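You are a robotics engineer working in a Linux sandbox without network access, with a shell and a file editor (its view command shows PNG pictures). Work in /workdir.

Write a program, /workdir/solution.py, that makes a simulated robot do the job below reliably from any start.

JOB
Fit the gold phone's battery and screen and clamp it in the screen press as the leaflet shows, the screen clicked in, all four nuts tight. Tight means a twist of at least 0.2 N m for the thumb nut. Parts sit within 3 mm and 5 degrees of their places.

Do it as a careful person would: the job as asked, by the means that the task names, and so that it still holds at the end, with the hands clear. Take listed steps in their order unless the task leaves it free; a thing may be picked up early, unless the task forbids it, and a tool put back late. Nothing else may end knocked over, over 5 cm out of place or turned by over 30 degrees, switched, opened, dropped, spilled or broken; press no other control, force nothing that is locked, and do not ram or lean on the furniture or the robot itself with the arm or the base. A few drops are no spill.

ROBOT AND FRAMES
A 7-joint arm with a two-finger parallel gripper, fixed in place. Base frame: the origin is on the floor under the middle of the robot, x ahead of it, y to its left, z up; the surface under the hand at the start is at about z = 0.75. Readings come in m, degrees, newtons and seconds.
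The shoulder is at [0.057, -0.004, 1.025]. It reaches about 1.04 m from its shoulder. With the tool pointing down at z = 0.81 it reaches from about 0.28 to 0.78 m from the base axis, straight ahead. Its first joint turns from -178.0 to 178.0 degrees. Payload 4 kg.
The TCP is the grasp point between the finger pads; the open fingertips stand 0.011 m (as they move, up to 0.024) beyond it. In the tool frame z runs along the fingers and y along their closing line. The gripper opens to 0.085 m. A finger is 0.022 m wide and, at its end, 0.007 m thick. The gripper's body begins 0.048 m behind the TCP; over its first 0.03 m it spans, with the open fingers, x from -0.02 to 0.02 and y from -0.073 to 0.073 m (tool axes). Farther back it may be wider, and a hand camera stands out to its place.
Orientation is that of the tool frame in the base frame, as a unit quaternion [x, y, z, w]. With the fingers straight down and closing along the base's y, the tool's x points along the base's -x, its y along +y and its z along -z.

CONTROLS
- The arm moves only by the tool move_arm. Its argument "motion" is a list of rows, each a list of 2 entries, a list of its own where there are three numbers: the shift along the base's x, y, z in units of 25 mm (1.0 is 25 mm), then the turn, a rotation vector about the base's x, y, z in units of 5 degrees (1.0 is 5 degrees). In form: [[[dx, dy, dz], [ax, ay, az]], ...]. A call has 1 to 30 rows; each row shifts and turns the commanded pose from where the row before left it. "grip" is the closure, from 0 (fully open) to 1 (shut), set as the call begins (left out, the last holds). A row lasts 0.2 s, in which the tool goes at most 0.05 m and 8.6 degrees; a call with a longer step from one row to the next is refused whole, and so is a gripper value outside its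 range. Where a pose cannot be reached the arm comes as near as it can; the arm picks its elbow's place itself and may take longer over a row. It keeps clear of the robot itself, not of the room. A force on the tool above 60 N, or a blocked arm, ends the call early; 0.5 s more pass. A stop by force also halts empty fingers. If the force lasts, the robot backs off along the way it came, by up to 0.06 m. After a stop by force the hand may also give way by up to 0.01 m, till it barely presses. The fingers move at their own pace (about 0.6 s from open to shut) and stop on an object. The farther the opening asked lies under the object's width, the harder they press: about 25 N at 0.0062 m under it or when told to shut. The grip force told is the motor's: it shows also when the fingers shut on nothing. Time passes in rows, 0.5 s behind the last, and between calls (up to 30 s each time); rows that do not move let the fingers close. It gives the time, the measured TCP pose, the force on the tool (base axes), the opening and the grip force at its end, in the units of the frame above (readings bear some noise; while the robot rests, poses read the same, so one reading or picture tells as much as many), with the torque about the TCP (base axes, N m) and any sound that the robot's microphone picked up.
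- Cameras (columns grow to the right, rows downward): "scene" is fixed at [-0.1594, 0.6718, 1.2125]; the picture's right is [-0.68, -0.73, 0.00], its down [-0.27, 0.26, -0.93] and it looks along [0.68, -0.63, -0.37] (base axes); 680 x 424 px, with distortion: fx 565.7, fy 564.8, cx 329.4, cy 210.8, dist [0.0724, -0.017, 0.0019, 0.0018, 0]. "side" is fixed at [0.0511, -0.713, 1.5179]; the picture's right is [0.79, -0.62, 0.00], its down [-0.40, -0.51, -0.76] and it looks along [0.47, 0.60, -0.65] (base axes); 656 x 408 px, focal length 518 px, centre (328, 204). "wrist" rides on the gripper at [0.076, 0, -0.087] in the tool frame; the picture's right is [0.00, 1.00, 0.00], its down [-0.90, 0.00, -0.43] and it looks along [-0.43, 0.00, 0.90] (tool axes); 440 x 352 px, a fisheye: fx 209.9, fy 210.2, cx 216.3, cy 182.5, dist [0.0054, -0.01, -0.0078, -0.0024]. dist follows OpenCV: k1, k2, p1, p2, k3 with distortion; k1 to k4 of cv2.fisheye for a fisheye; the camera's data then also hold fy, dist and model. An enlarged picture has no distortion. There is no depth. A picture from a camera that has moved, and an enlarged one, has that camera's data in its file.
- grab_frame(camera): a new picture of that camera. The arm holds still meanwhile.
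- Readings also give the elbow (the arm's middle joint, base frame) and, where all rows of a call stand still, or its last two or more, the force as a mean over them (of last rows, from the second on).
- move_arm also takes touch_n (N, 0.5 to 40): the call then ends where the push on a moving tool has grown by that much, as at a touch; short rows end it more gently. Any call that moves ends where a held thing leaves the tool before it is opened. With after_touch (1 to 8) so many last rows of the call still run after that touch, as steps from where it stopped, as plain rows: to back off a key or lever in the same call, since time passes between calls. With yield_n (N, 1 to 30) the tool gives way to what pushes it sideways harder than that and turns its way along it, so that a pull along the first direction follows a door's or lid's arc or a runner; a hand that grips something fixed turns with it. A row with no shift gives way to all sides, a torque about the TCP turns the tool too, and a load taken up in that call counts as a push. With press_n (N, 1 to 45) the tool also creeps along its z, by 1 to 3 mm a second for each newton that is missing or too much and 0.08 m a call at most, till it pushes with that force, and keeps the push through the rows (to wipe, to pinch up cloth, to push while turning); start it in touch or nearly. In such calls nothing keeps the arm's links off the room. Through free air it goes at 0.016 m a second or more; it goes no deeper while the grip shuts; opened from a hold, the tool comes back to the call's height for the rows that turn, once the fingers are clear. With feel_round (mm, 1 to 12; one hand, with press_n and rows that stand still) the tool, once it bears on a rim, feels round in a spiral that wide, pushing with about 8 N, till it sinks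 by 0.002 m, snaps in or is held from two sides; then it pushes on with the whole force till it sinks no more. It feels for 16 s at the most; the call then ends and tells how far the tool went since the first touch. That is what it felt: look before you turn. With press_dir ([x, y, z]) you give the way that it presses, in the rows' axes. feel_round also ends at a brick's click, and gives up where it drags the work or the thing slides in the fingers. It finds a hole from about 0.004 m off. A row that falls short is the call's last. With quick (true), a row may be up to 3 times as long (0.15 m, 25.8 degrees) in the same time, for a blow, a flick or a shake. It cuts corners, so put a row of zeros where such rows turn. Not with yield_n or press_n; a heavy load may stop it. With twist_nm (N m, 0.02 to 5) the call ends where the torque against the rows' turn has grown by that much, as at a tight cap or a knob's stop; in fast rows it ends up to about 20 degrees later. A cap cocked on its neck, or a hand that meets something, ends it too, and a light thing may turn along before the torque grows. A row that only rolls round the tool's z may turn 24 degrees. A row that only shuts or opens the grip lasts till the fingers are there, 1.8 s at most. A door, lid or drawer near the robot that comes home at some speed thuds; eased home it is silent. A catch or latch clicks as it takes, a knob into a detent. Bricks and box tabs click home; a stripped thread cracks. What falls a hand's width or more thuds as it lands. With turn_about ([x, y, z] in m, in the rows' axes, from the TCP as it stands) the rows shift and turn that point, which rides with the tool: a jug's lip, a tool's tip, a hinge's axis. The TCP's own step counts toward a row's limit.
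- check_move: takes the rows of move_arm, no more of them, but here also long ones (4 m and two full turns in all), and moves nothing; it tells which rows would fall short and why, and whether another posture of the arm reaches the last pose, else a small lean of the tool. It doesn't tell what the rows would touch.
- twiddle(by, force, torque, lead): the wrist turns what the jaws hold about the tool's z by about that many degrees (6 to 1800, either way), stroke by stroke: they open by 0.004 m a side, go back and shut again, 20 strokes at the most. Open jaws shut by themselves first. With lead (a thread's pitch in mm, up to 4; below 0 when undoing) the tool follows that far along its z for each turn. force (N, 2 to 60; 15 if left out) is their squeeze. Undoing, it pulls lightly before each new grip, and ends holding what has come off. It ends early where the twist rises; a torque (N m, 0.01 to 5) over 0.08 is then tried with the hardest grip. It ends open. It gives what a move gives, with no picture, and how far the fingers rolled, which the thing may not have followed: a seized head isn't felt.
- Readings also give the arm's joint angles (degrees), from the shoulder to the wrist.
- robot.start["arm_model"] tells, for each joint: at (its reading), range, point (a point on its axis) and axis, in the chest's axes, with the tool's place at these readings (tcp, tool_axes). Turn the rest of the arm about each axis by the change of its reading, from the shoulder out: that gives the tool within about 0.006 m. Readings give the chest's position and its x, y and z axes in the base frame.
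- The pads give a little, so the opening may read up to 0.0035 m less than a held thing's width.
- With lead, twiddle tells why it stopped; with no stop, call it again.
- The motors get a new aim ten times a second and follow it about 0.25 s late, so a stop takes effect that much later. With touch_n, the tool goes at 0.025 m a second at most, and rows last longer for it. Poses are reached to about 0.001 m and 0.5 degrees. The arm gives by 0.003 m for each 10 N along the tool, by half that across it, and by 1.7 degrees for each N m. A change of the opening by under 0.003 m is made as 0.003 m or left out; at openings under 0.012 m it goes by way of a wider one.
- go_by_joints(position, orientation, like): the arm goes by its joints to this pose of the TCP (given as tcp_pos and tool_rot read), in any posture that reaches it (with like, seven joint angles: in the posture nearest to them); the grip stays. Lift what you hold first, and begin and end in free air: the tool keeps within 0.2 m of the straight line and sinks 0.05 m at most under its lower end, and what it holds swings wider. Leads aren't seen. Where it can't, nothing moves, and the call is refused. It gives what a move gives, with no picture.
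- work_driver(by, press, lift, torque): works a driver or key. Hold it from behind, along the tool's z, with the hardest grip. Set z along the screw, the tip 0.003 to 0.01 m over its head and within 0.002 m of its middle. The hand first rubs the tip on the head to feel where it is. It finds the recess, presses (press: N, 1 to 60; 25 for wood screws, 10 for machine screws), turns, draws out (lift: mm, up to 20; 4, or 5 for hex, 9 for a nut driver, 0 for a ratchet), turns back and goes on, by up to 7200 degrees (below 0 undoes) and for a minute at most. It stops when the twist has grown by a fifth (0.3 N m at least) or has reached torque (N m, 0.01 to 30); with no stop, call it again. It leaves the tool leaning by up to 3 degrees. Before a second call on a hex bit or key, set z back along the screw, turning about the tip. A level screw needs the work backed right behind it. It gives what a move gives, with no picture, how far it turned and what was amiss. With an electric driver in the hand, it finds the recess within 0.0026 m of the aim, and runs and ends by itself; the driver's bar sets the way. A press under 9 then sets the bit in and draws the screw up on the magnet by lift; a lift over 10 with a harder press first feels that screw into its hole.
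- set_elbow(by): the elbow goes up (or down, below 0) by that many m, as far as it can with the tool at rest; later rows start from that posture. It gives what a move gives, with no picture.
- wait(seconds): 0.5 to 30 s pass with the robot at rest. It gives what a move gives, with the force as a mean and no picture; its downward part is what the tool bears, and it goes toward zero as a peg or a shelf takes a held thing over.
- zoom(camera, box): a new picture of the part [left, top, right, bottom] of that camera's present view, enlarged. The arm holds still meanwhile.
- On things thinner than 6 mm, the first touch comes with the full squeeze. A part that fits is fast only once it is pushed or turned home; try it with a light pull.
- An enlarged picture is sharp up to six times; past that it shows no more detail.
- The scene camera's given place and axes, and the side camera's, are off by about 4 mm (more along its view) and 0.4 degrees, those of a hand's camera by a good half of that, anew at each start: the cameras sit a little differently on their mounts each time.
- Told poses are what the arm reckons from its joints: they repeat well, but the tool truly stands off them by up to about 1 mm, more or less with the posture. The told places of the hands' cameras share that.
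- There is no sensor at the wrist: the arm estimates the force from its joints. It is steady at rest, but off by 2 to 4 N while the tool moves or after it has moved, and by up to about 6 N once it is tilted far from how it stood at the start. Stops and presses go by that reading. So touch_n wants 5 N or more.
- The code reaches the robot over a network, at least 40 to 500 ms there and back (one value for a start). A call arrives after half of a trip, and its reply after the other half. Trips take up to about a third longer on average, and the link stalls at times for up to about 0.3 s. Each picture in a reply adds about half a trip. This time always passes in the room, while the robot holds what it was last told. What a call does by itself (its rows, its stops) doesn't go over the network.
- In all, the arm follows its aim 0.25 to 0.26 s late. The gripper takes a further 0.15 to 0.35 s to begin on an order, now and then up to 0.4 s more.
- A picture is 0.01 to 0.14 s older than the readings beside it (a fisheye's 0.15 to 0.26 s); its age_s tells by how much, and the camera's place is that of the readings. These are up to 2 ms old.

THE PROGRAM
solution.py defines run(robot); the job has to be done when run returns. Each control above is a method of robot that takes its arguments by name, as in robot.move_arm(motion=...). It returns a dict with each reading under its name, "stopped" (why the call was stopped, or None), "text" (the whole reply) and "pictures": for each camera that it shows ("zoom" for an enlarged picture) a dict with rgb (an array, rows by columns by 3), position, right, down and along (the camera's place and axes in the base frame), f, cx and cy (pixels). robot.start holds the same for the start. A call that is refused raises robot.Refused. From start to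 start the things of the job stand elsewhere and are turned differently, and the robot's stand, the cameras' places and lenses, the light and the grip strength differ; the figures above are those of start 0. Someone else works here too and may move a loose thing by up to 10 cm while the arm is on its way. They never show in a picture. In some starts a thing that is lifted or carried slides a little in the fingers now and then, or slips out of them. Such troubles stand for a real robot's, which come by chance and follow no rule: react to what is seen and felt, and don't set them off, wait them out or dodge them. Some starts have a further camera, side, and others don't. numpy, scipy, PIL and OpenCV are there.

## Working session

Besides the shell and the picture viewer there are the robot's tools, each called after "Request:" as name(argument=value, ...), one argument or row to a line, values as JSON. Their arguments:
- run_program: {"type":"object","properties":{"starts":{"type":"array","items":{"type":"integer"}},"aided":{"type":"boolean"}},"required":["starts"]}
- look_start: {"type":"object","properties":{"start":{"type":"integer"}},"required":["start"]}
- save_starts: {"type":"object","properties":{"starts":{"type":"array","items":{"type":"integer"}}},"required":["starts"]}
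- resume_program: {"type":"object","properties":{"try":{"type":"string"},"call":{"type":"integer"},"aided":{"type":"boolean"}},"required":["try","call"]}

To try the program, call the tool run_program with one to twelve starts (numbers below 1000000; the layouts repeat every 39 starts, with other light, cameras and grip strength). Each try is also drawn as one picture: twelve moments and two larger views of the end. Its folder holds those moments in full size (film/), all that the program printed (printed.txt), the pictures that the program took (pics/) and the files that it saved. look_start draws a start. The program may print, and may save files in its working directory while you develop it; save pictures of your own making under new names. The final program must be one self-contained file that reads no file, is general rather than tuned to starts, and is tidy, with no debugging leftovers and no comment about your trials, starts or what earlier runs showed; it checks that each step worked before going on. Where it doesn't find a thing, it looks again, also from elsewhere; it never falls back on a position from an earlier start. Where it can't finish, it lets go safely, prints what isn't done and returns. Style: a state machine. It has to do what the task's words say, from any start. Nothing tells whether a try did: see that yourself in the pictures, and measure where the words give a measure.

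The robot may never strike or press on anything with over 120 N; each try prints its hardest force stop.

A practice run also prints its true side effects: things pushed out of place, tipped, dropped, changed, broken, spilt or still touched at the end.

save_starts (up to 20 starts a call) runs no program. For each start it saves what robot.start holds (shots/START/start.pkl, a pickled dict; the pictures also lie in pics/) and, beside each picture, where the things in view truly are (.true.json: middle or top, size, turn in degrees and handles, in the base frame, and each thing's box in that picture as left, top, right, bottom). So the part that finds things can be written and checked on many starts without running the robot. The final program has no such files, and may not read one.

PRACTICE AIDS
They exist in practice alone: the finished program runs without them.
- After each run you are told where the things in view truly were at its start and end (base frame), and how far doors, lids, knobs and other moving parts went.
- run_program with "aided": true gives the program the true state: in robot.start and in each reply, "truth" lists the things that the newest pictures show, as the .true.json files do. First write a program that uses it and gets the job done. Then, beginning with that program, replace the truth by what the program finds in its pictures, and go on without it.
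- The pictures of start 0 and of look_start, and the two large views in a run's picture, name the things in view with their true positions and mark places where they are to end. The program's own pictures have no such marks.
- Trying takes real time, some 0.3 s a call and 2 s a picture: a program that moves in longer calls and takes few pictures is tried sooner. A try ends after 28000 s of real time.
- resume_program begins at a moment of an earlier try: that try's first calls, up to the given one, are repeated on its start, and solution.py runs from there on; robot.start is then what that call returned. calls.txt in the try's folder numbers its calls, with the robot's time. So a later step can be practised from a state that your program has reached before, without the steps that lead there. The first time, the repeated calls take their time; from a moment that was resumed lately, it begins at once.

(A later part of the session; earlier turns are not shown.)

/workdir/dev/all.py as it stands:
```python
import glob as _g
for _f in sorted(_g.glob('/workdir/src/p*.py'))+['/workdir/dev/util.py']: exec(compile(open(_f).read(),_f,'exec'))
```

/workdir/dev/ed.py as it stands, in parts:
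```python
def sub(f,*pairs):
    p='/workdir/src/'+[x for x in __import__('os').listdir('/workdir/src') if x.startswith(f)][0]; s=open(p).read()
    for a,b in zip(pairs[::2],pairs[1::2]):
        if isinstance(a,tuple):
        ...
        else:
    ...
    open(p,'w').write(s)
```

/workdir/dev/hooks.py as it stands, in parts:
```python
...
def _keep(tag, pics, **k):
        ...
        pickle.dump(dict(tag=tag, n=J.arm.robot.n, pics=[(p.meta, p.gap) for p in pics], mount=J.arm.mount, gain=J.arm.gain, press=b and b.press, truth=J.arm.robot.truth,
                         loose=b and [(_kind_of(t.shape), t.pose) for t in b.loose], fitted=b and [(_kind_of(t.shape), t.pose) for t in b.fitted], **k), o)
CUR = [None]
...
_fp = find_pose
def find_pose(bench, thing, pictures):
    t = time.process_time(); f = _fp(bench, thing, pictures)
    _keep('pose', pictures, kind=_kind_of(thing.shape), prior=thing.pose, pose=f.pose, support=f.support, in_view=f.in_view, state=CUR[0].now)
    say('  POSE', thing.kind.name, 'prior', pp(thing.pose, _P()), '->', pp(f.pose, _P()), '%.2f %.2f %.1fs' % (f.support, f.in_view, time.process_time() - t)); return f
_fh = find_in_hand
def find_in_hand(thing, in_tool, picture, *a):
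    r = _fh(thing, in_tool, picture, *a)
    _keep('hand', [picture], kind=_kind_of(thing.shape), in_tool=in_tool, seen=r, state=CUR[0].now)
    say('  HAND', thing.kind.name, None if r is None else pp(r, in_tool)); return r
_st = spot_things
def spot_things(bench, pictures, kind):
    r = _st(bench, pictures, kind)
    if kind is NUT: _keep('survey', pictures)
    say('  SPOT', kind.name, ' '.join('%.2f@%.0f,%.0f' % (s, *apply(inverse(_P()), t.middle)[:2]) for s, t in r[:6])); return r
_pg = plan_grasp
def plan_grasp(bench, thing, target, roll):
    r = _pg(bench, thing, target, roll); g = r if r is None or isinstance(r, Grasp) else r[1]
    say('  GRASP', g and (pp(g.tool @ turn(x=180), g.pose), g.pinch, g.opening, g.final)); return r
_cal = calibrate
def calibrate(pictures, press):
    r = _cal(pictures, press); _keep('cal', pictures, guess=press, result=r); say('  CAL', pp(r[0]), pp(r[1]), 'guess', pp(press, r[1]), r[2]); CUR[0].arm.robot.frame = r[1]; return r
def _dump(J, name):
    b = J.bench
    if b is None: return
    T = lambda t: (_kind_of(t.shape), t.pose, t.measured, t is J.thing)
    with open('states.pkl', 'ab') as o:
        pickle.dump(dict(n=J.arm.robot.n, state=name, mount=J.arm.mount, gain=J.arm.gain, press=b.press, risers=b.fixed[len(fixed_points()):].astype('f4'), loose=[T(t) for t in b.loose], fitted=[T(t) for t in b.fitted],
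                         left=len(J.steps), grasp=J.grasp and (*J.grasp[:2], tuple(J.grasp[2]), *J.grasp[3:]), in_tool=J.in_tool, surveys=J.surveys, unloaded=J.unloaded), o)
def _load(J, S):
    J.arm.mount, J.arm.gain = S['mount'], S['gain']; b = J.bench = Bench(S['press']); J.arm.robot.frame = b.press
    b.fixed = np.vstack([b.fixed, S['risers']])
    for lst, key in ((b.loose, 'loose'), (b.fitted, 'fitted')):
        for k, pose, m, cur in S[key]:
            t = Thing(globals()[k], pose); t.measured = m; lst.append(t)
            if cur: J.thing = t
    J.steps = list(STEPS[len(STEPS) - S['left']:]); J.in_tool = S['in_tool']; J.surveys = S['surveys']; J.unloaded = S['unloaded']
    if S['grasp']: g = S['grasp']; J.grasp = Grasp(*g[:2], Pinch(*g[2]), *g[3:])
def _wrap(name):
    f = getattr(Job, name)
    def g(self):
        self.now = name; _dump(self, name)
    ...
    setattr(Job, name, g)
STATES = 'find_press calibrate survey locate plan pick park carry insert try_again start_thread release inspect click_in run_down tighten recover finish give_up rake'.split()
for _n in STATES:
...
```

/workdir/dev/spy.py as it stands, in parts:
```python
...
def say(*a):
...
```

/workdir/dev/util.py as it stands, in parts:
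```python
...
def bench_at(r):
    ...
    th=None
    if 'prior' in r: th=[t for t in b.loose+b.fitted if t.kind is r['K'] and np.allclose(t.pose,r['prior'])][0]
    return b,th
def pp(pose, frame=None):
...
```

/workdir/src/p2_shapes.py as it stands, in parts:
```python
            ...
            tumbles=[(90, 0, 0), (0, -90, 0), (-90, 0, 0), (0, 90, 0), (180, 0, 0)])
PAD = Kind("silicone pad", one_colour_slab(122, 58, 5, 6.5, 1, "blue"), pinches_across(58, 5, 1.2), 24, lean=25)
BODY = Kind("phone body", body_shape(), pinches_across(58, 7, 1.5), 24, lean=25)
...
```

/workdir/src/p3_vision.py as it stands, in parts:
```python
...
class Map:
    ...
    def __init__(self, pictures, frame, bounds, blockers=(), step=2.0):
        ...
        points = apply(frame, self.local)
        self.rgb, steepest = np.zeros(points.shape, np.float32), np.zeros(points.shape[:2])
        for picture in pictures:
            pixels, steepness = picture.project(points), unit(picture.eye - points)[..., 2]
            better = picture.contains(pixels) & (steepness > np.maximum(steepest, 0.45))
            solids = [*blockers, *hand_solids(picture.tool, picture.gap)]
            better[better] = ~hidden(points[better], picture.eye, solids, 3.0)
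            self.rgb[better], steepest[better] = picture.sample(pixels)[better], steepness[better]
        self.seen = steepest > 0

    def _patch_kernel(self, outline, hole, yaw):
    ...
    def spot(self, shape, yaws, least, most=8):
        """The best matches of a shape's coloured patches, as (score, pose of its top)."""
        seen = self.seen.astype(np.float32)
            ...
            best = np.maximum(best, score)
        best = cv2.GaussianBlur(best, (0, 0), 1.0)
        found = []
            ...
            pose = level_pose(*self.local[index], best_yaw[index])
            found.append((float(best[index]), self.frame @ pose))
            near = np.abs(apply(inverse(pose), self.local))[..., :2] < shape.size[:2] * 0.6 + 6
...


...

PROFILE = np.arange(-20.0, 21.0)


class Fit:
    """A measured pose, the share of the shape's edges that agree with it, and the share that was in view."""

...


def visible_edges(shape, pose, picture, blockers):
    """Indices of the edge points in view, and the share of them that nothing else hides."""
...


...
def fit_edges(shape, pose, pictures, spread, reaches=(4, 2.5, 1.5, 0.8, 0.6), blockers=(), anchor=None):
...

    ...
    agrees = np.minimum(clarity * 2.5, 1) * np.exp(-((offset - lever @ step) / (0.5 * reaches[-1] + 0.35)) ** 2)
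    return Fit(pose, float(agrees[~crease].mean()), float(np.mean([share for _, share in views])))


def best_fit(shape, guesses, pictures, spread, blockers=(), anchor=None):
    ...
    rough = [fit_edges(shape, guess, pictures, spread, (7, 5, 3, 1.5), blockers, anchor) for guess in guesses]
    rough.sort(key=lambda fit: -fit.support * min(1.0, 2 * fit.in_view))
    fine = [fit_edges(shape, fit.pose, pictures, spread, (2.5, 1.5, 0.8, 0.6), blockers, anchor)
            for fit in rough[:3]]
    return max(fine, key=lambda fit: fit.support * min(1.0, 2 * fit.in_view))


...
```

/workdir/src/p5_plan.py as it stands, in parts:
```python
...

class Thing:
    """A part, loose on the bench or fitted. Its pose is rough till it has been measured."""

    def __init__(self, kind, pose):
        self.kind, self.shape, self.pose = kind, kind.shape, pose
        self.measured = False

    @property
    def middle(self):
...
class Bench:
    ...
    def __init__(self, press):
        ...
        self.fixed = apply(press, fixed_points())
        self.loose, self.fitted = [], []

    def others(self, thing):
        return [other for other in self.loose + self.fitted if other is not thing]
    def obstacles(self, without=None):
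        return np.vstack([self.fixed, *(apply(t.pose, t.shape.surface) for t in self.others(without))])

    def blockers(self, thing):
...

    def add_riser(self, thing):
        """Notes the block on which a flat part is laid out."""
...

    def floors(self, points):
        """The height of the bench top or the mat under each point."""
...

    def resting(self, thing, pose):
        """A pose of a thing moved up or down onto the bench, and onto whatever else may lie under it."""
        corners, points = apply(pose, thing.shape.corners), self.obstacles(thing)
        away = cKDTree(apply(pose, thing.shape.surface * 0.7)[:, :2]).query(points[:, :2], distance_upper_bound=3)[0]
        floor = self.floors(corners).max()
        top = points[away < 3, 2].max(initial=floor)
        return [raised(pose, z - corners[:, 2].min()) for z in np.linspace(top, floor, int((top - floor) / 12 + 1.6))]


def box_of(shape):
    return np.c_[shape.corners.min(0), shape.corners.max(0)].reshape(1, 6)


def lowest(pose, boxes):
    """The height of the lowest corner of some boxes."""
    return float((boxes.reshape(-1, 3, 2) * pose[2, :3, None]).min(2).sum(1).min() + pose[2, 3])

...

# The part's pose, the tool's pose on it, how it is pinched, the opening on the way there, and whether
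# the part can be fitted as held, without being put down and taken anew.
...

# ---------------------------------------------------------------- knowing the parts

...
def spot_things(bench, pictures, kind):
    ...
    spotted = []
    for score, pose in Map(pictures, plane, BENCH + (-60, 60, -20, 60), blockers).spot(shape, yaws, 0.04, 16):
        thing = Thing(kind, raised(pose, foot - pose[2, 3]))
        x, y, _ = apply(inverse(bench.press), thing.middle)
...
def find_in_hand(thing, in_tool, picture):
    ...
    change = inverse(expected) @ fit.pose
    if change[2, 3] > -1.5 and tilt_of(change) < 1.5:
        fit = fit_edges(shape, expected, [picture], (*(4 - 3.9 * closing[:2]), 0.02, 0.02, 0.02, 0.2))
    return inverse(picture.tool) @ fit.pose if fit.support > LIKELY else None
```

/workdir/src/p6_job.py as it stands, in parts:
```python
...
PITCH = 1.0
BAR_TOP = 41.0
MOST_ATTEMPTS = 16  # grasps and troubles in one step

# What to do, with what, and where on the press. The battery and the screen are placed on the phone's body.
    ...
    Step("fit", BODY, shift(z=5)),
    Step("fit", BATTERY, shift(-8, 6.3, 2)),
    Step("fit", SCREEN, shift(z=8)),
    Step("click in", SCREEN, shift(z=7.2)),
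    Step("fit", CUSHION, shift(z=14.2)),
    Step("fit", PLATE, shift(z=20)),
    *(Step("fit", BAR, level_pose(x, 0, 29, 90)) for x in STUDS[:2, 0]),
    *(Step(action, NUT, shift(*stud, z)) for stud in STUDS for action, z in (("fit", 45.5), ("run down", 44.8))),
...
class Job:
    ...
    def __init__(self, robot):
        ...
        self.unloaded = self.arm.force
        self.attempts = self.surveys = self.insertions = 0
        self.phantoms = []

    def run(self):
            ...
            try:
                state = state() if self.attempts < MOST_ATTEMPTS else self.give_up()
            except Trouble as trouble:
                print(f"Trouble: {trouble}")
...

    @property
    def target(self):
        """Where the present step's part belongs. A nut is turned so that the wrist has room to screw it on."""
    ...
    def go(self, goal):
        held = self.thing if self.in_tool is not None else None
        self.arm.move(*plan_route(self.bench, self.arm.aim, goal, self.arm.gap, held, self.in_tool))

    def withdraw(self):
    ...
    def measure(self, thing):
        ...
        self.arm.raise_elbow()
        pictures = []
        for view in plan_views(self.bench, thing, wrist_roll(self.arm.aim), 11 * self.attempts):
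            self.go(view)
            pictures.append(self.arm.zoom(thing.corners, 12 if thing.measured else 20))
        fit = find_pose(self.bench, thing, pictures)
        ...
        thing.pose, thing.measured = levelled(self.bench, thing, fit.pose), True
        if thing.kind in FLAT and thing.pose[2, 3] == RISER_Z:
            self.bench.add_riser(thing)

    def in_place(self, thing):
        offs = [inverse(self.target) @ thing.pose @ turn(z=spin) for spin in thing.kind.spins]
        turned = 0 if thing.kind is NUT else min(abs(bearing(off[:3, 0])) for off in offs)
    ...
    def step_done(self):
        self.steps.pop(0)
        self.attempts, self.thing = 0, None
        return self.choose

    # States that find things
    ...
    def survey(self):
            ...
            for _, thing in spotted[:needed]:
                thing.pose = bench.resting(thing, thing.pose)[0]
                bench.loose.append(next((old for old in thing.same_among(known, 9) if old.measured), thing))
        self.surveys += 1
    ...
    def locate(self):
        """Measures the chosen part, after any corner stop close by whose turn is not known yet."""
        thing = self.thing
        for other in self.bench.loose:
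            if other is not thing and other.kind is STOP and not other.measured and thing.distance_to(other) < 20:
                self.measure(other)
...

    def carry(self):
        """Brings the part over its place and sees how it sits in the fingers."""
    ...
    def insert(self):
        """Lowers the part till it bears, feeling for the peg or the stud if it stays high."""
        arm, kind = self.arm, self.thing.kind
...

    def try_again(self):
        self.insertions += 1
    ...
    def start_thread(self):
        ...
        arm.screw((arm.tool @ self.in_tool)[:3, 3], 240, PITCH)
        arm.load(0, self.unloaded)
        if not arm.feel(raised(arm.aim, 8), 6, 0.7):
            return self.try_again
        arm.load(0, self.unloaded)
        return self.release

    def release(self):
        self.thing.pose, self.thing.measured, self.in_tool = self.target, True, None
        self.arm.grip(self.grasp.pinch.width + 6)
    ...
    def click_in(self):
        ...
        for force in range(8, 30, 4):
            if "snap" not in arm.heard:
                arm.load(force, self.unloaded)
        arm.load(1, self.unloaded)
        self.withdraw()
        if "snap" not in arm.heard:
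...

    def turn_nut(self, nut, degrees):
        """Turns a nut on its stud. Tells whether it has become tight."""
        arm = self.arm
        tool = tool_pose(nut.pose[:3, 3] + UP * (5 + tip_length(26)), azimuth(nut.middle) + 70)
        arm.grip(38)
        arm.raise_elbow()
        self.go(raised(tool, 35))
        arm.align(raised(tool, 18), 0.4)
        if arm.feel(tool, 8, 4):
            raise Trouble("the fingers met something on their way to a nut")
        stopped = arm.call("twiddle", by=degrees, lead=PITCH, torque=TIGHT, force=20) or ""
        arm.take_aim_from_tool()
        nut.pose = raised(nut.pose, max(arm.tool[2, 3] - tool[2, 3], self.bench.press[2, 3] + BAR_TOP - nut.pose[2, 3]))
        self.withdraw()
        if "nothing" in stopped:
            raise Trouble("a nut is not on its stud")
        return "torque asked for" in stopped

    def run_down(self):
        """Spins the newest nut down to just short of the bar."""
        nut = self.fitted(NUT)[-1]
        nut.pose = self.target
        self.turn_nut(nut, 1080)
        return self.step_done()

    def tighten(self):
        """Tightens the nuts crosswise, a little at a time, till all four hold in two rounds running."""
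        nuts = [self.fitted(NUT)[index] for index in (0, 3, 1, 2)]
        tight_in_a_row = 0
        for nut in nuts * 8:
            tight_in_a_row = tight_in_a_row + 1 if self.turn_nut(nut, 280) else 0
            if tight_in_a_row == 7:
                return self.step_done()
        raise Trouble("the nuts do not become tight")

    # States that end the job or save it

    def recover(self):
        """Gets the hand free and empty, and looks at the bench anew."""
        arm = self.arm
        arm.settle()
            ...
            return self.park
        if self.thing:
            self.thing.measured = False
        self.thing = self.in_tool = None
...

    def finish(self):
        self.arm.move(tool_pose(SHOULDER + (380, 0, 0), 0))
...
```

```bash
cd /workdir && python - <<'X'
s=open('/tmp/e.py').read()
s=s.replace(''', 24,
           lean=25, spins=(0, 180))''',', 24, lean=25)').replace(''', 24,
               lean=25, spins=(0, 180))''',', 24, lean=25)').replace(''', 24,
             lean=25, spins=(0, 180))''',', 24, lean=25)')
exec(s)
X
cat > /tmp/e.py <<'XX'
exec(open('dev/ed.py').read())
sub('p3',
'''        self.rgb, steepest = np.zeros(points.shape, np.float32), np.zeros(points.shape[:2])
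        for picture in pictures:
            pixels, steepness = picture.project(points), unit(picture.eye - points)[..., 2]
            better = picture.contains(pixels) & (steepness > np.maximum(steepest, 0.45))
''','''        self.rgb, self.sight = np.zeros(points.shape, np.float32), np.zeros(points.shape)
        for picture in pictures:
            pixels, sight = picture.project(points), unit(picture.eye - points)
            better = picture.contains(pixels) & (sight[..., 2] > np.maximum(self.sight[..., 2], 0.45))
''',
'''            self.rgb[better], steepest[better] = picture.sample(pixels)[better], steepness[better]
        self.seen = steepest > 0
''','''            self.rgb[better], self.sight[better] = picture.sample(pixels)[better], sight[better]
        self.seen = self.sight[..., 2] > 0
''',
'as (score, pose of its top).','as (score, pose of its top, line of sight).',
'best = cv2.GaussianBlur(best, (0, 0), 1.0)','best = cv2.GaussianBlur(best, (0, 0), 1.0) * seen',
'self.frame @ pose))','self.frame @ pose, self.sight[index]))',
('class Fit:','def visible_edges'),'''# A measured pose, the share of the shape's edges that agree with it, and the share that was in view.
Fit = namedtuple("Fit", "pose support in_view")


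''',
'''PROFILE = np.arange(-20.0, 21.0)

''','''PROFILE = np.arange(-20.0, 21.0)
''',
'''    return Fit(pose, float(agrees[~crease].mean()), float(np.mean([share for _, share in views])))
''','''    sunk = apply(pose, shape.corners)[:, 2].min() < TABLE_Z - 2 - reaches[-1]
    return Fit(pose, float(agrees[~crease].mean() - 0.25 * sunk), float(np.mean([share for _, share in views])))


def merit(fit):
    return fit.support * min(1.0, 2 * fit.in_view)
''',
'rough.sort(key=lambda fit: -fit.support * min(1.0, 2 * fit.in_view))','rough.sort(key=merit, reverse=True)',
'''key=lambda fit: fit.support * min(1.0, 2 * fit.in_view))
''','''key=merit)


def socket_evidence(pose, pictures):
    """Above zero if a corner stop shows its dark socket where a pose has it, below zero if it shows none."""
    evidence = 0.0
    for picture in pictures:
        inner, outer = (np.median(picture.colours(apply(pose, [ring(circle(radius, -8, -8), 0)]))[..., 0])
                        for radius in (1.5, 5.0))
        evidence += max(0.0, -pose[:3, 2] @ unit(picture.eye - pose[:3, 3])) * (0.8 - inner / max(outer, 1.0))
    return evidence


def coloured_middle(shape, middle, pictures):
    """The point near a given one at which all pictures show most of a small thing's colour."""
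    offsets = np.array(list(itertools.product(span(27, 3), span(27, 3), span(18, 3))))
    ball = unit(list(itertools.product((-1, 0, 1), repeat=3))) * 10
    points = middle + offsets[:, None] + ball
    score = np.exp(-(offsets ** 2).sum(1) / 60 ** 2)
    for picture in pictures:
        pixels = picture.project(points)
        score *= (likeness(picture.sample(pixels), shape.colour) * picture.contains(pixels)).mean(1) + 1e-3
    return middle + offsets[score.argmax()]
''')
sub('p5',
('class Thing:','    @property\n    def middle'),'''class Thing:
    """A part, loose on the bench or fitted. Till it is measured, it may lie anywhere on a line of sight."""

    def __init__(self, kind, pose, sight=UP):
        self.kind, self.shape, self.pose, self.sight = kind, kind.shape, pose, sight
        self.measured = False

''',
'''        self.loose, self.fitted = [], []
''','''        self.loose, self.fitted = [], []
        self.risers = {}  # for each flat kind, the top of the block on which it is laid out
''',
'''        return np.vstack([self.fixed, *(apply(t.pose, t.shape.surface) for t in self.others(without))])
''','''        risers = [apply(top, grid(*(span(half - 9, 4) for half in kind.shape.size[:2] / 2)).reshape(-1, 3))
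                  for kind, top in self.risers.items()]
        return np.vstack([self.fixed, *risers, *(apply(t.pose, t.shape.surface) for t in self.others(without))])
''',
('    def add_riser','    def floors'),'',
('    def resting','def box_of'),'''    def resting(self, thing, pose):
        """A pose moved along a thing's line of sight onto the bench or onto what stands there, the highest first."""
        points = self.obstacles(thing)
        poses = []
        for height in range(0, 70, 3):
            corners = apply(pose, thing.shape.corners)
            foot = self.floors(corners).max() + height
            pose = shift(*thing.sight * (foot - corners[:, 2].min()) / thing.sight[2]) @ pose
            bearing_points = points[np.abs(points[:, 2] - foot) <= 2, :2]
            away = cKDTree(apply(pose, thing.shape.surface * 0.8)[:, :2]).query(bearing_points, distance_upper_bound=3)
            if not poses or ((away[0] < 3).any() and pose[2, 3] > poses[0][2, 3] + 7):
                poses.insert(0, pose)
        return poses


''',
("# The part's pose, the tool's pose on it","# ---------------------------------------------------------------- knowing"),
'''# How awkward a grasp is, the part's pose, the tool's pose on it, the width held and the opening on the way
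# there, whether the part can be fitted as held, and whether the fingertips have to slide on what bears it.
Grasp = namedtuple("Grasp", "cost pose tool width opening final scrapes")
STEEPEST = 56.0
LIFT = 40.0
TIP_GAP = 0.8  # between the fingertips and what lies under them


def slant_of(tool):
    return angle_between(tool[:3, 2], -UP)


def finger_room(tool, gap, points):
    """The hand's distance from the points that do not lie beyond its fingertips."""
    return clearance(tool, hand_boxes(gap), points[(points - tool[:3, 3]) @ tool[:3, 2] < tip_length(gap) + 0.3])


def rise_needed(bench, tool, gap, points):
    """How far the hand must rise for its fingertips to clear what lies just ahead of them."""
    tip = tip_length(gap)
    x, y, z = apply(inverse(tool), points).T
    ahead = (np.abs(x) < 13) & (np.abs(np.abs(y) - gap / 2 - 5) < 6) & (z > tip - 6)
    floor = bench.floors(apply(tool, ring(slab(28, gap + 26), tip))).max()
    return TIP_GAP + ((z[ahead] - tip) / tool[2, 2]).max(initial=floor - lowest(tool, hand_boxes(gap)[:4]))


def bite_of(tool, gap, surface):
    """How far the fingertips pass over both sides of a part. Nothing, if it is wider there than the gap."""
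    x, y, z = apply(inverse(tool), surface).T
    depth = tip_length(gap) - z
    between = (np.abs(x) < 10) & (depth > 0) & (depth < 38)
    if np.abs(y[between]).max(initial=0) > gap / 2 + 2.5:
        return 0.0
    return min(depth[between & (side * y > gap / 2 - 2)].max(initial=0) for side in (-1, 1))


def handiest_rest(kind, in_tool):
    """The index of the first way of lying into which the hand can turn a part that it holds."""
    slants = [slant_of(rest @ inverse(in_tool)) for rest in kind.rests]
    return next((index for index, slant in enumerate(slants) if slant <= STEEPEST + 4), len(slants))


def hand_settings(kind, thing_pose, fitting):
    """Ways to set the hand on a part, whatever is round it, as grasps.

    The jaws close square to the part or level with the bench. On a bar they may also be askew,
    as it swings into line when they shut."""
    for pinch, spin, lean in itertools.product(kind.pinches, kind.spins, span(174, 6)):
        pose = thing_pose @ turn(z=spin)
        point = np.add(pinch.point, UP * 11 * abs(np.sin(np.radians(lean))) * (abs(lean) <= kind.lean))
        for twist in span(52, 13) if kind is BAR else (0,):
            square = pose @ tool_pose(point, pinch.heading + twist) @ turn(y=lean)
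            if square[2, 2] > -0.3:
                continue
            to_level = np.degrees(np.arctan(-square[2, 1] / square[2, 2]))
            for skew in span(12, 6) if kind is BAR else (0, to_level) if 0.3 < abs(to_level) < 28 else (0,):
                sine, cosine = np.abs(np.sin(np.radians([skew, twist]))), np.cos(np.radians([skew, twist]))
                width = pinch.width * cosine[0] + min(kind.shape.height, 10) * sine[0]
                tool = square @ turn(x=skew) @ shift(z=pinch.depth - tip_length(width))
                final = fitting and pinch.cost < 10 and twist == 0 and abs(skew) < 3 and abs(lean) <= kind.lean
                cost = pinch.cost + abs(lean) + 2 * abs(twist) + 4 * abs(skew) + (0 if final else 50)
                yield Grasp(cost, turned_about(pose, square[:3, 3], pose[:3, 2] * twist), tool, width,
                            (width + 22 * sine[1]) / cosine[1], bool(final), False)


def plan_grasp(bench, thing, pose, target, roll_now, tried=()):
    """The best way to take a thing that lies in a pose and is to go to a target, or None.

    Tool poses that have been tried more than once are shunned."""
    kind, points = thing.kind, bench.obstacles(thing)
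    here, there = points_near(points, pose[:3, 3], 380), points[points[:, 2] > target[2, 3] + 8]
    fitting = kind is not NUT or tilt_of(pose) < 1
    best = None
    for grasp in sorted(hand_settings(kind, pose, fitting), key=lambda setting: setting.cost):
        cost, _, tool, width, across, final, _ = grasp
        if best and cost >= best.cost:
            break
        if slant_of(tool) > STEEPEST or not reachable(tool):
            continue
        rise = max(0.0, rise_needed(bench, tool, width, here))
        along_pads = UP - tool[2, 1] * tool[:3, 1]
        tool = shift(*along_pads * rise / along_pads[2]) @ tool
        surface, palm = apply(grasp.pose, thing.shape.surface), hand_boxes(width)[4:]
        bite = bite_of(tool, width, surface)
        if (bite < min(0.25 * thing.shape.height, 4) or lowest(tool, palm) < MAT_Z + 8
                or not all(reachable(way) for way in (tool, backed(tool), raised(tool, LIFT)))
                or clearance(tool, palm, surface) < 3):
            continue
        repeats = sum(norm(old[:3, 3] - tool[:3, 3]) < 3 and abs(old[:3, 1] @ tool[:3, 1]) > 0.9 for old in tried)
        cost += (slant_of(tool) / 4 + abs(wrist_roll(tool) - roll_now) / 15 + 2 * rise + 30 / bite
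                 + 12 * handiest_rest(kind, inverse(tool) @ grasp.pose) + 60 * max(0, repeats - 1))
        if best and cost >= best.cost:
            continue
        if final:
            seat = target @ inverse(grasp.pose) @ tool
            room = finger_room(seat, width + 6, there) if reachable(seat) and reachable(raised(seat, 50)) else 0
            final = room > 2
            cost += abs(wrist_roll(seat)) / 15 + 3 * max(0, 8 - room) if final else 50
        for slack, penalty in ((14, 0), (7, 20)):
            opening = min(across + slack, OPEN)
            room = min(finger_room(tool, width, here) + 1.5,
                       *(finger_room(backed(tool, back), opening, here) for back in (0, 20, STANDOFF)))
            total = cost + penalty + 4 * max(0, 6 - room) ** 2
            if room > 0.5 and (best is None or total < best.cost):
                best = Grasp(total, grasp.pose, tool, width, opening, final, rise > 0 and bite < 2.6)
    return best


def parking_poses(bench, thing, rest, points, now):
    """Poses in which a thing lies on its riser or on open, even ground, with a cost, the cheapest first."""
    if thing.kind in bench.risers:
        yield 0.0, bench.risers[thing.kind]
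    spots = apply(bench.press, grid(span(340, 15), np.arange(-105, 200, 15), -PRESS_HEIGHT)).reshape(-1, 3)
    free = cKDTree(points[:, :2]).query(spots[:, :2])[0] - thing.shape.size[1] / 2
    costs = (np.linalg.norm(spots - now[:3, 3], axis=1) + np.linalg.norm(spots - bench.press[:3, 3], axis=1)) / 12
    costs += np.maximum(np.abs(np.linalg.norm((spots - SHOULDER)[:, :2], axis=1) - 480) - 130, 0)
    costs += 40 + 2 * np.maximum(35 - free, 0)
    for index in [index for index in np.argsort(costs) if free[index] > 4]:
        for yaw in range(0, 360, 30):
            pose = level_pose(*spots[index], bearing(bench.press[:3, 0]) + yaw) @ rest @ shift(*-thing.shape.middle)
            rim = apply(pose, thing.shape.corners + 10 * unit(thing.shape.corners - thing.shape.middle))
            floors = bench.floors(rim)
            if not np.ptp(floors) and apply(inverse(bench.press), rim)[:, 1].max() < BENCH[3] - 30:
                yield costs[index], raised(pose, floors[0] - apply(pose, thing.shape.corners)[:, 2].min())


def plan_parking(bench, thing, in_tool, opening, now):
    """A tool pose that sets a held thing down with room for the next grasp, upright if the hand can lean that far."""
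    kind, points = thing.kind, bench.obstacles(thing)
    index = handiest_rest(kind, in_tool)
    rest = (*kind.rests, placed(now @ in_tool, np.zeros(3)))[index]
    pinch = kind.pinches[0]
    best = (np.inf, None)
    for cost, pose in parking_poses(bench, thing, rest, points, now):
        if cost >= best[0]:
            break
        tool = pose @ inverse(in_tool)
        middle = apply(pose, thing.shape.middle)
        if index:
            again = turned_about(tool, middle, UP * 180)
        else:
            again = pose @ tool_pose(pinch.point, pinch.heading) @ shift(z=pinch.depth - tip_length(pinch.width))
        agains = [way for way in (again, again @ turn(z=180)) if reachable(way) and reachable(backed(way))]
        if not agains or not all(reachable(way) for way in (tool, backed(tool), raised(tool, LIFT))):
            continue
        higher = points[points[:, 2] > apply(pose, thing.shape.corners)[:, 2].min() + 0.5]
        room = min(clearance(pose, box_of(thing.shape), higher), 2 * finger_room(raised(tool, 3), opening, higher),
                   2 * max(finger_room(way, opening, higher) for way in agains))
        cost += (FREE_SPACE - room) ** 2 / 2 + abs(wrist_roll(tool) - wrist_roll(now)) / 10
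        if room > 4 and cost < best[0]:
            best = (cost, tool)
    if best[1] is None:
        raise Trouble("there is no room to put a part down")
    return best[1]


DRAG_GAP = 4.0


def plan_drag(bench, thing, roll_now):
    """Two tool poses: with the fingertips on top of a thing, and having drawn it into the open."""
    points, surface = points_near(bench.obstacles(thing), thing.middle, 400), apply(thing.pose, thing.shape.surface)
    walls = cKDTree(points[points[:, 2] > surface[:, 2].min() + 1.5])
    ways = []
    for direction, length in itertools.product(range(0, 360, 15), (20, 40)):
        way = turn(z=bearing(bench.press[:3, 0]) + direction)[:3, 0] * length
        rooms = [walls.query(surface + way * share)[0] for share in (0.25, 0.5, 0.75, 1)]
        x, y, _ = apply(inverse(bench.press), thing.middle + way)
        ways.append((200 * np.mean(np.less(rooms, 2)) - min(rooms[-1].min(), 20) + max(0, y - 170, abs(x) - 340), way))
    hands = []
    for offset, roll, direction, lean in itertools.product(span(thing.shape.size[0] // 3, 10), span(135, 15),
                                                           range(0, 360, 45), (0, 15, 30)):
        spot = apply(thing.pose, thing.shape.middle + (offset, 0, 0))
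        top = surface[np.linalg.norm((surface - spot)[:, :2], axis=1) < 10, 2].max(initial=spot[2])
        tool = backed(tool_pose((*spot[:2], top + lean / 5), azimuth(spot) + roll, lean_toward(direction, lean)),
                      tip_length(DRAG_GAP))
        if (lean or not direction) and reachable(tool) and reachable(raised(tool, LIFT)):
            hands.append((lean + 300 * abs(offset) / thing.shape.size[0] + abs(roll - roll_now) / 15, tool))
    for _, way in sorted(ways, key=lambda option: option[0])[:8]:
        for _, tool in sorted(hands, key=lambda option: option[0]):
            sweep = [raised(tool, 20), *(shift(*way * share) @ tool for share in (0, 0.3, 0.6, 1))]
            if reachable(sweep[-1]) and all(finger_room(pose, DRAG_GAP, points) > 2 for pose in sweep):
                return tool, sweep[-1]
    raise Trouble(f"the {thing.kind.name} cannot be reached where it lies")


''',
'for score, pose in Map(','for score, pose, sight in Map(',
'thing = Thing(kind, raised(pose, foot - pose[2, 3]))','thing = Thing(kind, raised(pose, foot - pose[2, 3]), sight)',
('def find_pose','def find_in_hand'),'''def find_pose(bench, thing, pictures):
    """Fits a thing to close pictures: upright where it is believed to be, else lying in any way near there."""
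    kind, shape, blockers = thing.kind, thing.shape, bench.blockers(thing)
    spread = (10, 10, 6, 8, 8, 20)
    level = level_pose(*thing.middle, bearing(thing.pose[:3, 0])) @ shift(*-shape.middle)
    middles = [apply(pose, shape.middle) for pose in bench.resting(thing, level)]
    if kind in (STOP, NUT):
        middles = [coloured_middle(shape, thing.middle, pictures)]

    def guesses(rests, shifts=(np.eye(4),)):
        return [placed(level, middle) @ aside @ turn(z=yaw) @ rest @ shift(*-shape.middle)
                for middle, aside, yaw, rest in itertools.product(middles, shifts, kind.yaws, rests)]

    searches = [[thing.pose, *guesses(kind.rests[:1])], guesses(kind.rests[1:])]
    if kind not in (STOP, NUT):
        searches += [guesses([turn(x, y) for x in span(30, 15) for y in span(24, 12)]),
                     guesses([np.eye(4)], [level_pose(x, y, 0, yaw) for x in span(20, 10) for y in span(20, 10)
                                           for yaw in span(10, 10)])]
    fits = []
    for poses in filter(None, searches):
        if not fits or merit(max(fits, key=merit)) < SURE:
            fits.append(best_fit(shape, poses, pictures, spread, blockers))
    fit = max(fits, key=merit)
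    if kind is STOP:
        over = fit.pose @ shift(z=shape.height) @ turn(*unit((1, 1, 0)) * 180)
        if socket_evidence(over, pictures) > socket_evidence(fit.pose, pictures):
            return fit_edges(shape, over, pictures, spread, (2.5, 1.5, 0.8, 0.6), blockers)
    return fit


def is_level(kind, pose, share=1.0):
    """Whether a pose is level within a share of what the pictures can tell."""
    return pose[2, 2] > 0 and (np.abs(np.degrees(pose[2, :2])) < np.multiply(kind.blur, share)).all()


def levelled(bench, thing, pose):
    """Takes the noise out of the pose of a thing that lies flat."""
    if not is_level(thing.kind, pose):
        return pose
    x, y, z = apply(pose, thing.shape.middle) - thing.shape.middle
    level = min((TABLE_Z, MAT_Z, RISER_Z, bench.press[2, 3]), key=lambda height: abs(height + 0.5 - z))
    return level_pose(x, y, level if abs(level + 0.5 - z) < 1.6 else z - 0.3, bearing(pose[:3, 0]))


''',
'''    if change[2, 3] > -1.5 and tilt_of(change) < 1.5:
''','''    if change[2, 3] > -max(1.5, thing.kind.blur[0] / 3) and is_level(thing.kind, change, 0.6):
''')
sub('p6',
'BAR_TOP = 41.0\nMOST_ATTEMPTS = 16  # grasps and troubles in one step\n','''NUT_DOWN = 39.5  # the height of a tight nut's foot over the press
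MOST_ATTEMPTS = 30  # grasps and troubles in one step
MOST_SETBACKS = 5  # parts that have to be fitted anew
''',
'shift(-8, 6.3, 2)','shift(-8, 7.3, 3)','shift(z=14.2)','shift(z=13.5)','shift(z=20)','shift(z=19.5)','level_pose(x, 0, 29, 90)','level_pose(x, 0, 28.5, 90)',
'''self.insertions = 0
        self.phantoms = []
''','''self.insertions = self.setbacks = 0
        self.phantoms, self.tried = [], []
''',
'''                state = state() if self.attempts < MOST_ATTEMPTS else self.give_up()
''','''                hopeless = self.attempts >= MOST_ATTEMPTS or self.setbacks > MOST_SETBACKS
                state = self.give_up() if hopeless else state()
''',
'''        self.arm.move(*plan_route(self.bench, self.arm.aim, goal, self.arm.gap, held, self.in_tool))
''','''        route = plan_route(self.bench, self.arm.aim, goal, self.arm.gap, held, self.in_tool)
        self.arm.move(*route, step=22 if held else 45)
''',
'''        pictures = []
        for view in plan_views(''','''        places = [thing.pose] + ([] if thing.measured else self.bench.resting(thing, thing.pose))
        corners, pictures = np.vstack([apply(pose, thing.shape.corners) for pose in places]), []
        for view in plan_views(''',
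'self.arm.zoom(thing.corners, 12 if','self.arm.zoom(corners, 12 if',
('        if thing.kind in FLAT and thing.pose[2, 3] == RISER_Z','\n    def in_place'),'',
'''        self.attempts, self.thing = 0, None
        return self.choose
''','''        self.attempts, self.thing, self.tried = 0, None, []
        return self.choose

    def accept(self):
        """Counts the present part as fitted."""
        thing = self.thing
        thing.pose = level_pose(*thing.pose[:2, 3], self.target[2, 3], bearing(thing.pose[:3, 0]))
        self.bench.loose.remove(thing)
        self.bench.fitted.append(thing)
        return self.step_done()

    def step_back(self):
        """Takes back the step that fitted the last part."""
        self.setbacks += 1
        self.steps = list(STEPS[-len(self.steps) - 1:])
        self.thing = self.bench.fitted.pop()
        self.bench.loose.append(self.thing)
''',
'''                thing.pose = bench.resting(thing, thing.pose)[0]
''','''                if kind in FLAT and not self.surveys:
                    bench.risers[kind] = thing.pose
                thing.pose = bench.resting(thing, thing.pose)[0]
''',
('        thing = self.thing\n        self.measure(thing)\n        if not self.in_place','    def carry'),'''        self.measure(self.thing)
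        return self.accept() if self.in_place(self.thing) else self.plan

    # States that move a part

    def plan(self):
        """Chooses the grasp. A part that cannot be had where it lies is first drawn away from there."""
        self.attempts += 1
        thing = self.thing
        failures = sum(norm((tool[:3, 3] - thing.middle)[:2]) < thing.shape.radius + 15 for tool in self.tried)
        self.grasp = plan_grasp(self.bench, thing, thing.pose, self.target, wrist_roll(self.arm.aim), self.tried)
        return self.pick if self.grasp and failures < 4 else self.drag

    def drag(self):
        arm, thing = self.arm, self.thing
        self.tried = []
        start, end = plan_drag(self.bench, thing, wrist_roll(arm.aim))
        arm.grip(DRAG_GAP)
        self.go(raised(start, LIFT))
        self.unloaded = arm.force
        if arm.feel(raised(start, 5), 7, 5) or arm.feel(raised(start, -10), 6, 1.5):
            arm.load(7, self.unloaded)
            arm.feel(shift(*(end - start)[:3, 3]) @ arm.aim, 20, 3)
        thing.pose, thing.sight, thing.measured = shift(*(end - start)[:3, 3] * 0.8) @ thing.pose, UP, False
        self.withdraw()
        return self.inspect

    def pick(self):
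        arm, thing, grasp = self.arm, self.thing, self.grasp
        arm.grip(grasp.opening)
        self.tried.append(grasp.tool)
        self.go(backed(grasp.tool))
        fit = fit_edges(thing.shape, thing.pose, [arm.zoom(thing.corners)], (2, 2, 0.3, 0.5, 0.5, 3),
                        blockers=self.bench.blockers(thing))
        if fit.in_view > 0.2 and (fit.support < 0.4 or norm(fit.pose[:3, 3] - thing.pose[:3, 3]) > 3):
            raise Trouble(f"the {thing.kind.name} no longer lies where it was measured")
        growth = tip_length(grasp.width) - tip_length(grasp.opening)
        if arm.feel(grasp.tool, 8, 5) or (grasp.scrapes and arm.feel(raised(grasp.tool, -growth - 8), 5, 1)):
            short = (arm.tool - grasp.tool)[2, 3] + growth
            if short > 3 + growth / 2:
                raise Trouble(f"the fingers met something on their way to the {thing.kind.name}")
            arm.move(raised(grasp.tool, short + 3), raised(grasp.tool, short + (-0.4 if grasp.scrapes else TIP_GAP)))
        arm.settle()
        miss = inverse(arm.tool) @ grasp.tool
        arm.grip(grasp.width - thing.kind.squeeze)
        self.in_tool = shift(miss[0, 3], 0, miss[2, 3]) @ inverse(grasp.tool) @ grasp.pose
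        self.check_hold()
        self.insertions = 0
        arm.move(raised(arm.aim, LIFT), step=15)
        self.check_hold()
        return self.carry if grasp.final and abs(arm.gap - grasp.width) < 4 else self.park

    def park(self):
        """Puts the held part down where it can be taken well."""
        arm, thing = self.arm, self.thing
        seen = find_in_hand(thing, self.in_tool, arm.zoom(apply(arm.tool @ self.in_tool, thing.shape.corners)))
        self.in_tool = self.in_tool if seen is None else seen
        opening = self.grasp.width + 12
        tool = plan_parking(self.bench, thing, self.in_tool, opening, arm.aim)
        self.go(raised(tool, LIFT))
        if not arm.feel(raised(tool, 10), 7, 5):
            arm.feel(raised(tool, -12), 6, 1.5)
        self.check_hold()
        thing.pose, thing.sight, thing.measured, self.in_tool = tool @ self.in_tool, UP, False, None
        arm.grip(opening)
        self.withdraw()
        return self.inspect

''',
('        """Lowers the part till it bears','    def try_again'),'''        """Lowers a flat part as far as the fingers allow, any other till it bears or has felt its way in."""
        arm, kind = self.arm, self.thing.kind
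        seat = self.target @ inverse(self.in_tool)
        arm.align(raised(seat, self.bench.press[2, 3] + kind.entry + 5 - self.target[2, 3]))
        self.unloaded = arm.force
        if kind in FLAT:
            seat = raised(seat, max(0.7, rise_needed(self.bench, seat, arm.gap, self.bench.obstacles(self.thing))))
            arm.feel(seat, 6, 1.5)
        elif arm.feel(raised(seat, -6), 6, 1.5) and arm.holds and arm.tool[2, 3] - seat[2, 3] > 1.8:
            arm.press(18, feel_round=3, press_dir=[0, 0, -1])
            arm.load(2, self.unloaded)
        if not arm.holds:
            return self.release
        if arm.tool[2, 3] - seat[2, 3] > 4:
            return self.try_again
        return self.start_thread if kind is NUT else self.release

''',
'''        arm.load(0, self.unloaded)
        return self.release

    def release(self):
        self.thing.pose, self.thing.measured, self.in_tool = self.target, True, None
        self.arm.grip(self.grasp.pinch.width + 6)
''','''        arm.load(0, self.unloaded)
        self.release()
        return self.accept()

    def release(self):
        self.thing.pose, self.thing.sight, self.thing.measured, self.in_tool = self.target, UP, True, None
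        self.arm.grip(self.grasp.width + 6)
''',
'''            if "snap" not in arm.heard:
                arm.load(force''','''            if "heard: snap" not in arm.heard:
                arm.load(force''',
'''        if "snap" not in arm.heard:
            raise Trouble("the screen did not click in")
        return self.step_done()
''','''        if "heard: snap" in arm.heard:
            return self.step_done()
        self.step_back()
        self.measure(self.thing)
        return self.plan
''',
('    def turn_nut','    def tighten'),'''    def turn_nut(self, nut, degrees):
        """Turns a nut on its stud, clockwise if above zero. Tells whether it has become tight."""
        arm = self.arm
        tool = tool_pose(nut.pose[:3, 3] + UP * (5 + tip_length(26)), azimuth(nut.middle) + 70)
        arm.grip(38)
        arm.raise_elbow()
        self.go(raised(tool, 35))
        arm.align(raised(tool, 18), 0.4)
        if arm.feel(tool, 8, 4):
            raise Trouble("the fingers met something on their way to a nut")
        stopped = arm.call("twiddle", by=degrees, lead=PITCH * np.sign(degrees), torque=TIGHT, force=20) or ""
        arm.take_aim_from_tool()
        nut.pose = raised(nut.pose, max((arm.tool - tool)[2, 3], self.bench.press[2, 3] + NUT_DOWN - nut.pose[2, 3]))
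        return "torque asked for" in stopped

    def run_down(self):
        """Spins the newest nut down to the bar, and feels on its top whether it has gone that far."""
        arm, nut = self.arm, self.fitted(NUT)[-1]
        self.turn_nut(nut, 1800)
        above = raised(arm.aim, 22)
        arm.move(above, step=20)
        arm.grip(14)
        arm.feel(raised(above, -20), 6, 1.5)
        height = arm.tool[2, 3] - tip_length(14) - nut.shape.height - self.bench.press[2, 3]
        self.withdraw()
        if abs(height - NUT_DOWN) < 3:
            return self.step_done()
        nut.pose = self.target
        return self.take_off

    def take_off(self):
        """Undoes a nut that has not gone down its stud, to fit it anew."""
        arm = self.arm
        self.step_back()
        self.grasp = plan_grasp(self.bench, self.thing, self.target, self.target, 0)
        self.turn_nut(self.thing, -1800)
        arm.grip(0)
        self.in_tool = inverse(tool_pose(UP * (5 + tip_length(26)), 0))
        arm.move(raised(arm.aim, LIFT), step=10)
        self.check_hold()
        return self.park

''',
'''if self.turn_nut(nut, 280) else 0
''','''if self.turn_nut(nut, 280) else 0
            self.withdraw()
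''',
('        if self.thing:\n            self.thing.measured = False','    def finish'),'''        thing, lost = self.thing, self.in_tool is not None
        if lost:
            thing.sight = UP
            thing.pose = self.bench.resting(thing, arm.tool @ self.in_tool)[0]
        if thing:
            thing.measured = False
        self.thing, self.in_tool = thing if lost else None, None
        arm.grip(arm.gap + 6)
        self.withdraw()
        return self.inspect if lost else self.survey

''')
XX
python /tmp/e.py; python - <<'X'
s=open('/workdir/dev/hooks.py').read()
s=s.replace("risers=b.fixed[len(fixed_points()):].astype('f4')","risers={_kind_of(k.shape): p for k, p in b.risers.items()}").replace("b.fixed = np.vstack([b.fixed, S['risers']])","b.risers = {globals()[k]: p for k, p in S['risers'].items()}")
s=s.replace("loose=b and [","risers=b and {_kind_of(k.shape): p for k, p in b.risers.items()}, loose=b and [")
i=s.index("def plan_grasp"); j=s.index("_cal =")
s=s[:i]+'''def plan_grasp(*a):
    t = time.process_time(); g = _pg(*a)
    say('  GRASP', g and '%s w%.0f/%.0f c%.0f %s%s' % (pp(g.tool @ turn(x=180), g.pose), g.width, g.opening, g.cost, 'F' * bool(g.final), 'S' * bool(g.scrapes)), '%.1fs' % (time.process_time() - t)); return g
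'''+s[j:]
s=s.replace("give_up rake","give_up drag take_off").replace("prior=thing.pose,","prior=thing.pose, sight=thing.sight,")
open('/workdir/dev/hooks.py','w').write(s)
s=open('/workdir/dev/util.py').read()
s=s.replace("    th=None\n    if 'prior' in r: th=[t for t in b.loose+b.fitted if t.kind is r['K'] and np.allclose(t.pose,r['prior'])][0]","    th=None; b.risers={globals()[k]:p for k,p in (r.get('risers') or {}).items()}\n    if 'prior' in r: th=[t for t in b.loose+b.fitted if t.kind is r['K'] and np.allclose(t.pose,r['prior'])][0]; th.sight=r.get('sight',UP)")
open('/workdir/dev/util.py','w').write(s)
X
cat dev/g2.py; cat dev/g1.py | head -30
```

```text
__name__='x'; exec(open('dev/g1.py').read())
for s in range(20):
    b=bench_of(s)
    for th in b.loose:
        r=norm((th.middle-SHOULDER)[:2])
        if th.kind is BAR and r>750:
            t0=time.time(); c=99; g=plan_grasp(b,th,target_of(b,th.kind),0)
            a=angle_between(th.pose[:3,0],(th.middle-SHOULDER)*(1,1,0)); txt=f'{s} r{r:.0f} radial {min(a,180-a):.0f} at {apply(inverse(b.press),th.middle).round()} {time.time()-t0:.0f}s'
            if g:
                rel=inverse(g.pose@tool_pose(g.pinch.point,g.pinch.heading))@g.tool; e=Rotation.from_matrix(rel[:3,:3]).as_euler('ZXY',degrees=True)
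                txt+=f' c{c:.0f} tw{e[0]:.0f} sk{e[1]:.0f} l{e[2]:.0f} x{g.pinch.point[0]} op{g.opening:.0f}'
            print(txt)
exec(open('dev/all.py').read())
NAMES={'silicone pad':PAD,'phone body':BODY,'slim battery':BATTERY,'pressure plate':PLATE,'rubber cushion':CUSHION,'phone screen':SCREEN,'corner stop':STOP,'thumb nut':NUT,'clamp bar':BAR}
def bench_of(s):
    T,P=truth(s); b=Bench(P)
    for t in T:
        k=NAMES[t['name']]; th=Thing(k,level_pose(*np.array(t['centre'])*1000-k.shape.middle,t['yaw']+(90 if k is BAR else 180))); b.loose.append(th)
        if k not in(STOP,NUT,BAR): th.pose[2,3]=RISER_Z; b.add_riser(th)
    return b
def target_of(b,k):
    P=b.press
    if k is STOP: return P@level_pose(*PEGS[0],0,bearing(-SIGNS[0])-45)@shift(8,8,0)
    if k is BAR: return P@level_pose(28,0,29,90)
    if k is NUT: p=apply(P,(28,48,45)); return level_pose(*p,azimuth(p)+115)
    return raised(P,7)
if __name__=='__main__':
  for s in range(20):
    b=bench_of(s); out=[]; t0=time.time()
    for th in b.loose:
        c=99; g=plan_grasp(b,th,target_of(b,th.kind),0)
        r=norm((th.middle-SHOULDER)[:2])
        if g is None: out.append(f'{th.kind.name} r{r:.0f} NONE'); continue
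        if c>30:
            rel=inverse(g.pose@tool_pose(g.pinch.point,g.pinch.heading))@g.tool; e=Rotation.from_matrix(rel[:3,:3]).as_euler('ZXY',degrees=True)
            txt=f'{th.kind.name.split()[-1]} r{r:.0f} c{c:.0f} tw{e[0]:.0f} sk{e[1]:.0f} l{e[2]:.0f} x{g.pinch.point[0]} {"F" if g.final else ""}'
            if not g.final:
                try: plan_parking(b,th,inverse(g.tool)@g.pose,g.opening,g.tool)
                except Trouble: txt+=' NOPARK'
            out.append(txt)
    print(s,len(b.loose),'%.0fs'%(time.time()-t0),' | '.join(out))
```

```bash
cd /workdir && python - <<'X'
exec(open('dev/ed.py').read())
sub('p6','opening = self.grasp.width + 12','opening = min(arm.gap + 12, OPEN)','self.arm.grip(self.grasp.width + 6)','self.arm.grip(self.arm.gap + 6)',
'        self.grasp = plan_grasp(self.bench, self.thing, self.target, self.target, 0)\n','')
X
cat > dev/g1.py <<'X'
exec(open('dev/all.py').read())
NAMES={'silicone pad':PAD,'phone body':BODY,'slim battery':BATTERY,'pressure plate':PLATE,'rubber cushion':CUSHION,'phone screen':SCREEN,'corner stop':STOP,'thumb nut':NUT,'clamp bar':BAR}
def bench_true(s):
    T,P=truth(s); b=Bench(P)
    for t in T:
        k=NAMES[t['name']]; th=Thing(k,level_pose(*np.array(t['centre'])*1000-k.shape.middle,t['yaw']+(90 if k is BAR else 180))); b.loose.append(th)
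        if k in FLAT: th.pose[2,3]=RISER_Z; b.risers[k]=th.pose
    return b
def target_for(b,k):
    P=b.press
    if k is NUT: p=apply(P,(28,48,45)); return level_pose(*p,azimuth(p)+115)
    return raised(P,5*(k in(BATTERY,SCREEN)))@[s for s in STEPS if s.kind is k][0].place
if __name__=='__main__':
  for s in range(int(sys.argv[1]),int(sys.argv[2])):
    b=bench_true(s); out=[]; t0=time.time()
    for th in sorted(b.loose,key=lambda t:[x.kind for x in STEPS].index(t.kind)):
        g=plan_grasp(b,th,th.pose,target_for(b,th.kind),0)
        r=norm((th.middle-SHOULDER)[:2])
        if g is None: out.append(f'{th.kind.name} r{r:.0f} NONE')
        elif g.cost>55:
            txt=f'{th.kind.name.split()[-1]} r{r:.0f} c{g.cost:.0f}{"F" if g.final else ""}'
            if not g.final:
                try:
                    it=inverse(g.tool)@g.pose; t=plan_parking(b,th,it,g.width+12,raised(g.tool,40)); g2=plan_grasp(b,th,t@it,target_for(b,th.kind),0); txt+='>%s'%(g2 and '%.0f%s'%(g2.cost,'F'*bool(g2.final)))
                except Trouble: txt+=' NOPARK'
            out.append(txt)
        b.loose.remove(th)
    print(s,'%.0fs'%(time.time()-t0),' | '.join(out))
X
export OMP_NUM_THREADS=1 OPENBLAS_NUM_THREADS=1; python dev/g1.py 0 10 > /tmp/a.txt 2>&1 & python dev/g1.py 10 20 > /tmp/b.txt 2>&1; wait; cat /tmp/a.txt /tmp/b.txt
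```

```text
0 8s 
1 7s stop r564 c63F
2 10s bar r814 c161>10F | nut r748 c69>11F
3 10s bar r817 c78>8F | nut r522 c66F
4 10s bar r763 c117>9F
5 10s bar r791 c107>6F | nut r826 c83>10F
6 12s stop r816 c84>10F | bar r809 c160>8F
7 12s bar r876 c119>9F | nut r726 c61>10F
8 7s 
9 11s bar r776 c114>9F | nut r757 c87>10F
10 16s stop r714 c99>12F | bar r751 c82>10F | bar r827 c125>10F
11 13s stop r625 c74>13F | stop r678 c72>13F | bar r737 c84>10F | bar r861 c91>10F
12 11s bar r783 c119>8F | bar r894 c198>8F
13 11s bar r773 c91>8F | nut r839 c136>11F | nut r750 c68>11F
14 7s 
15 10s bar r758 c91>8F
16 15s bar r605 c92>9F | nut r675 c72>11F
17 9s bar r850 c97>10F
18 7s 
19 7s nut r807 c94>11F
```

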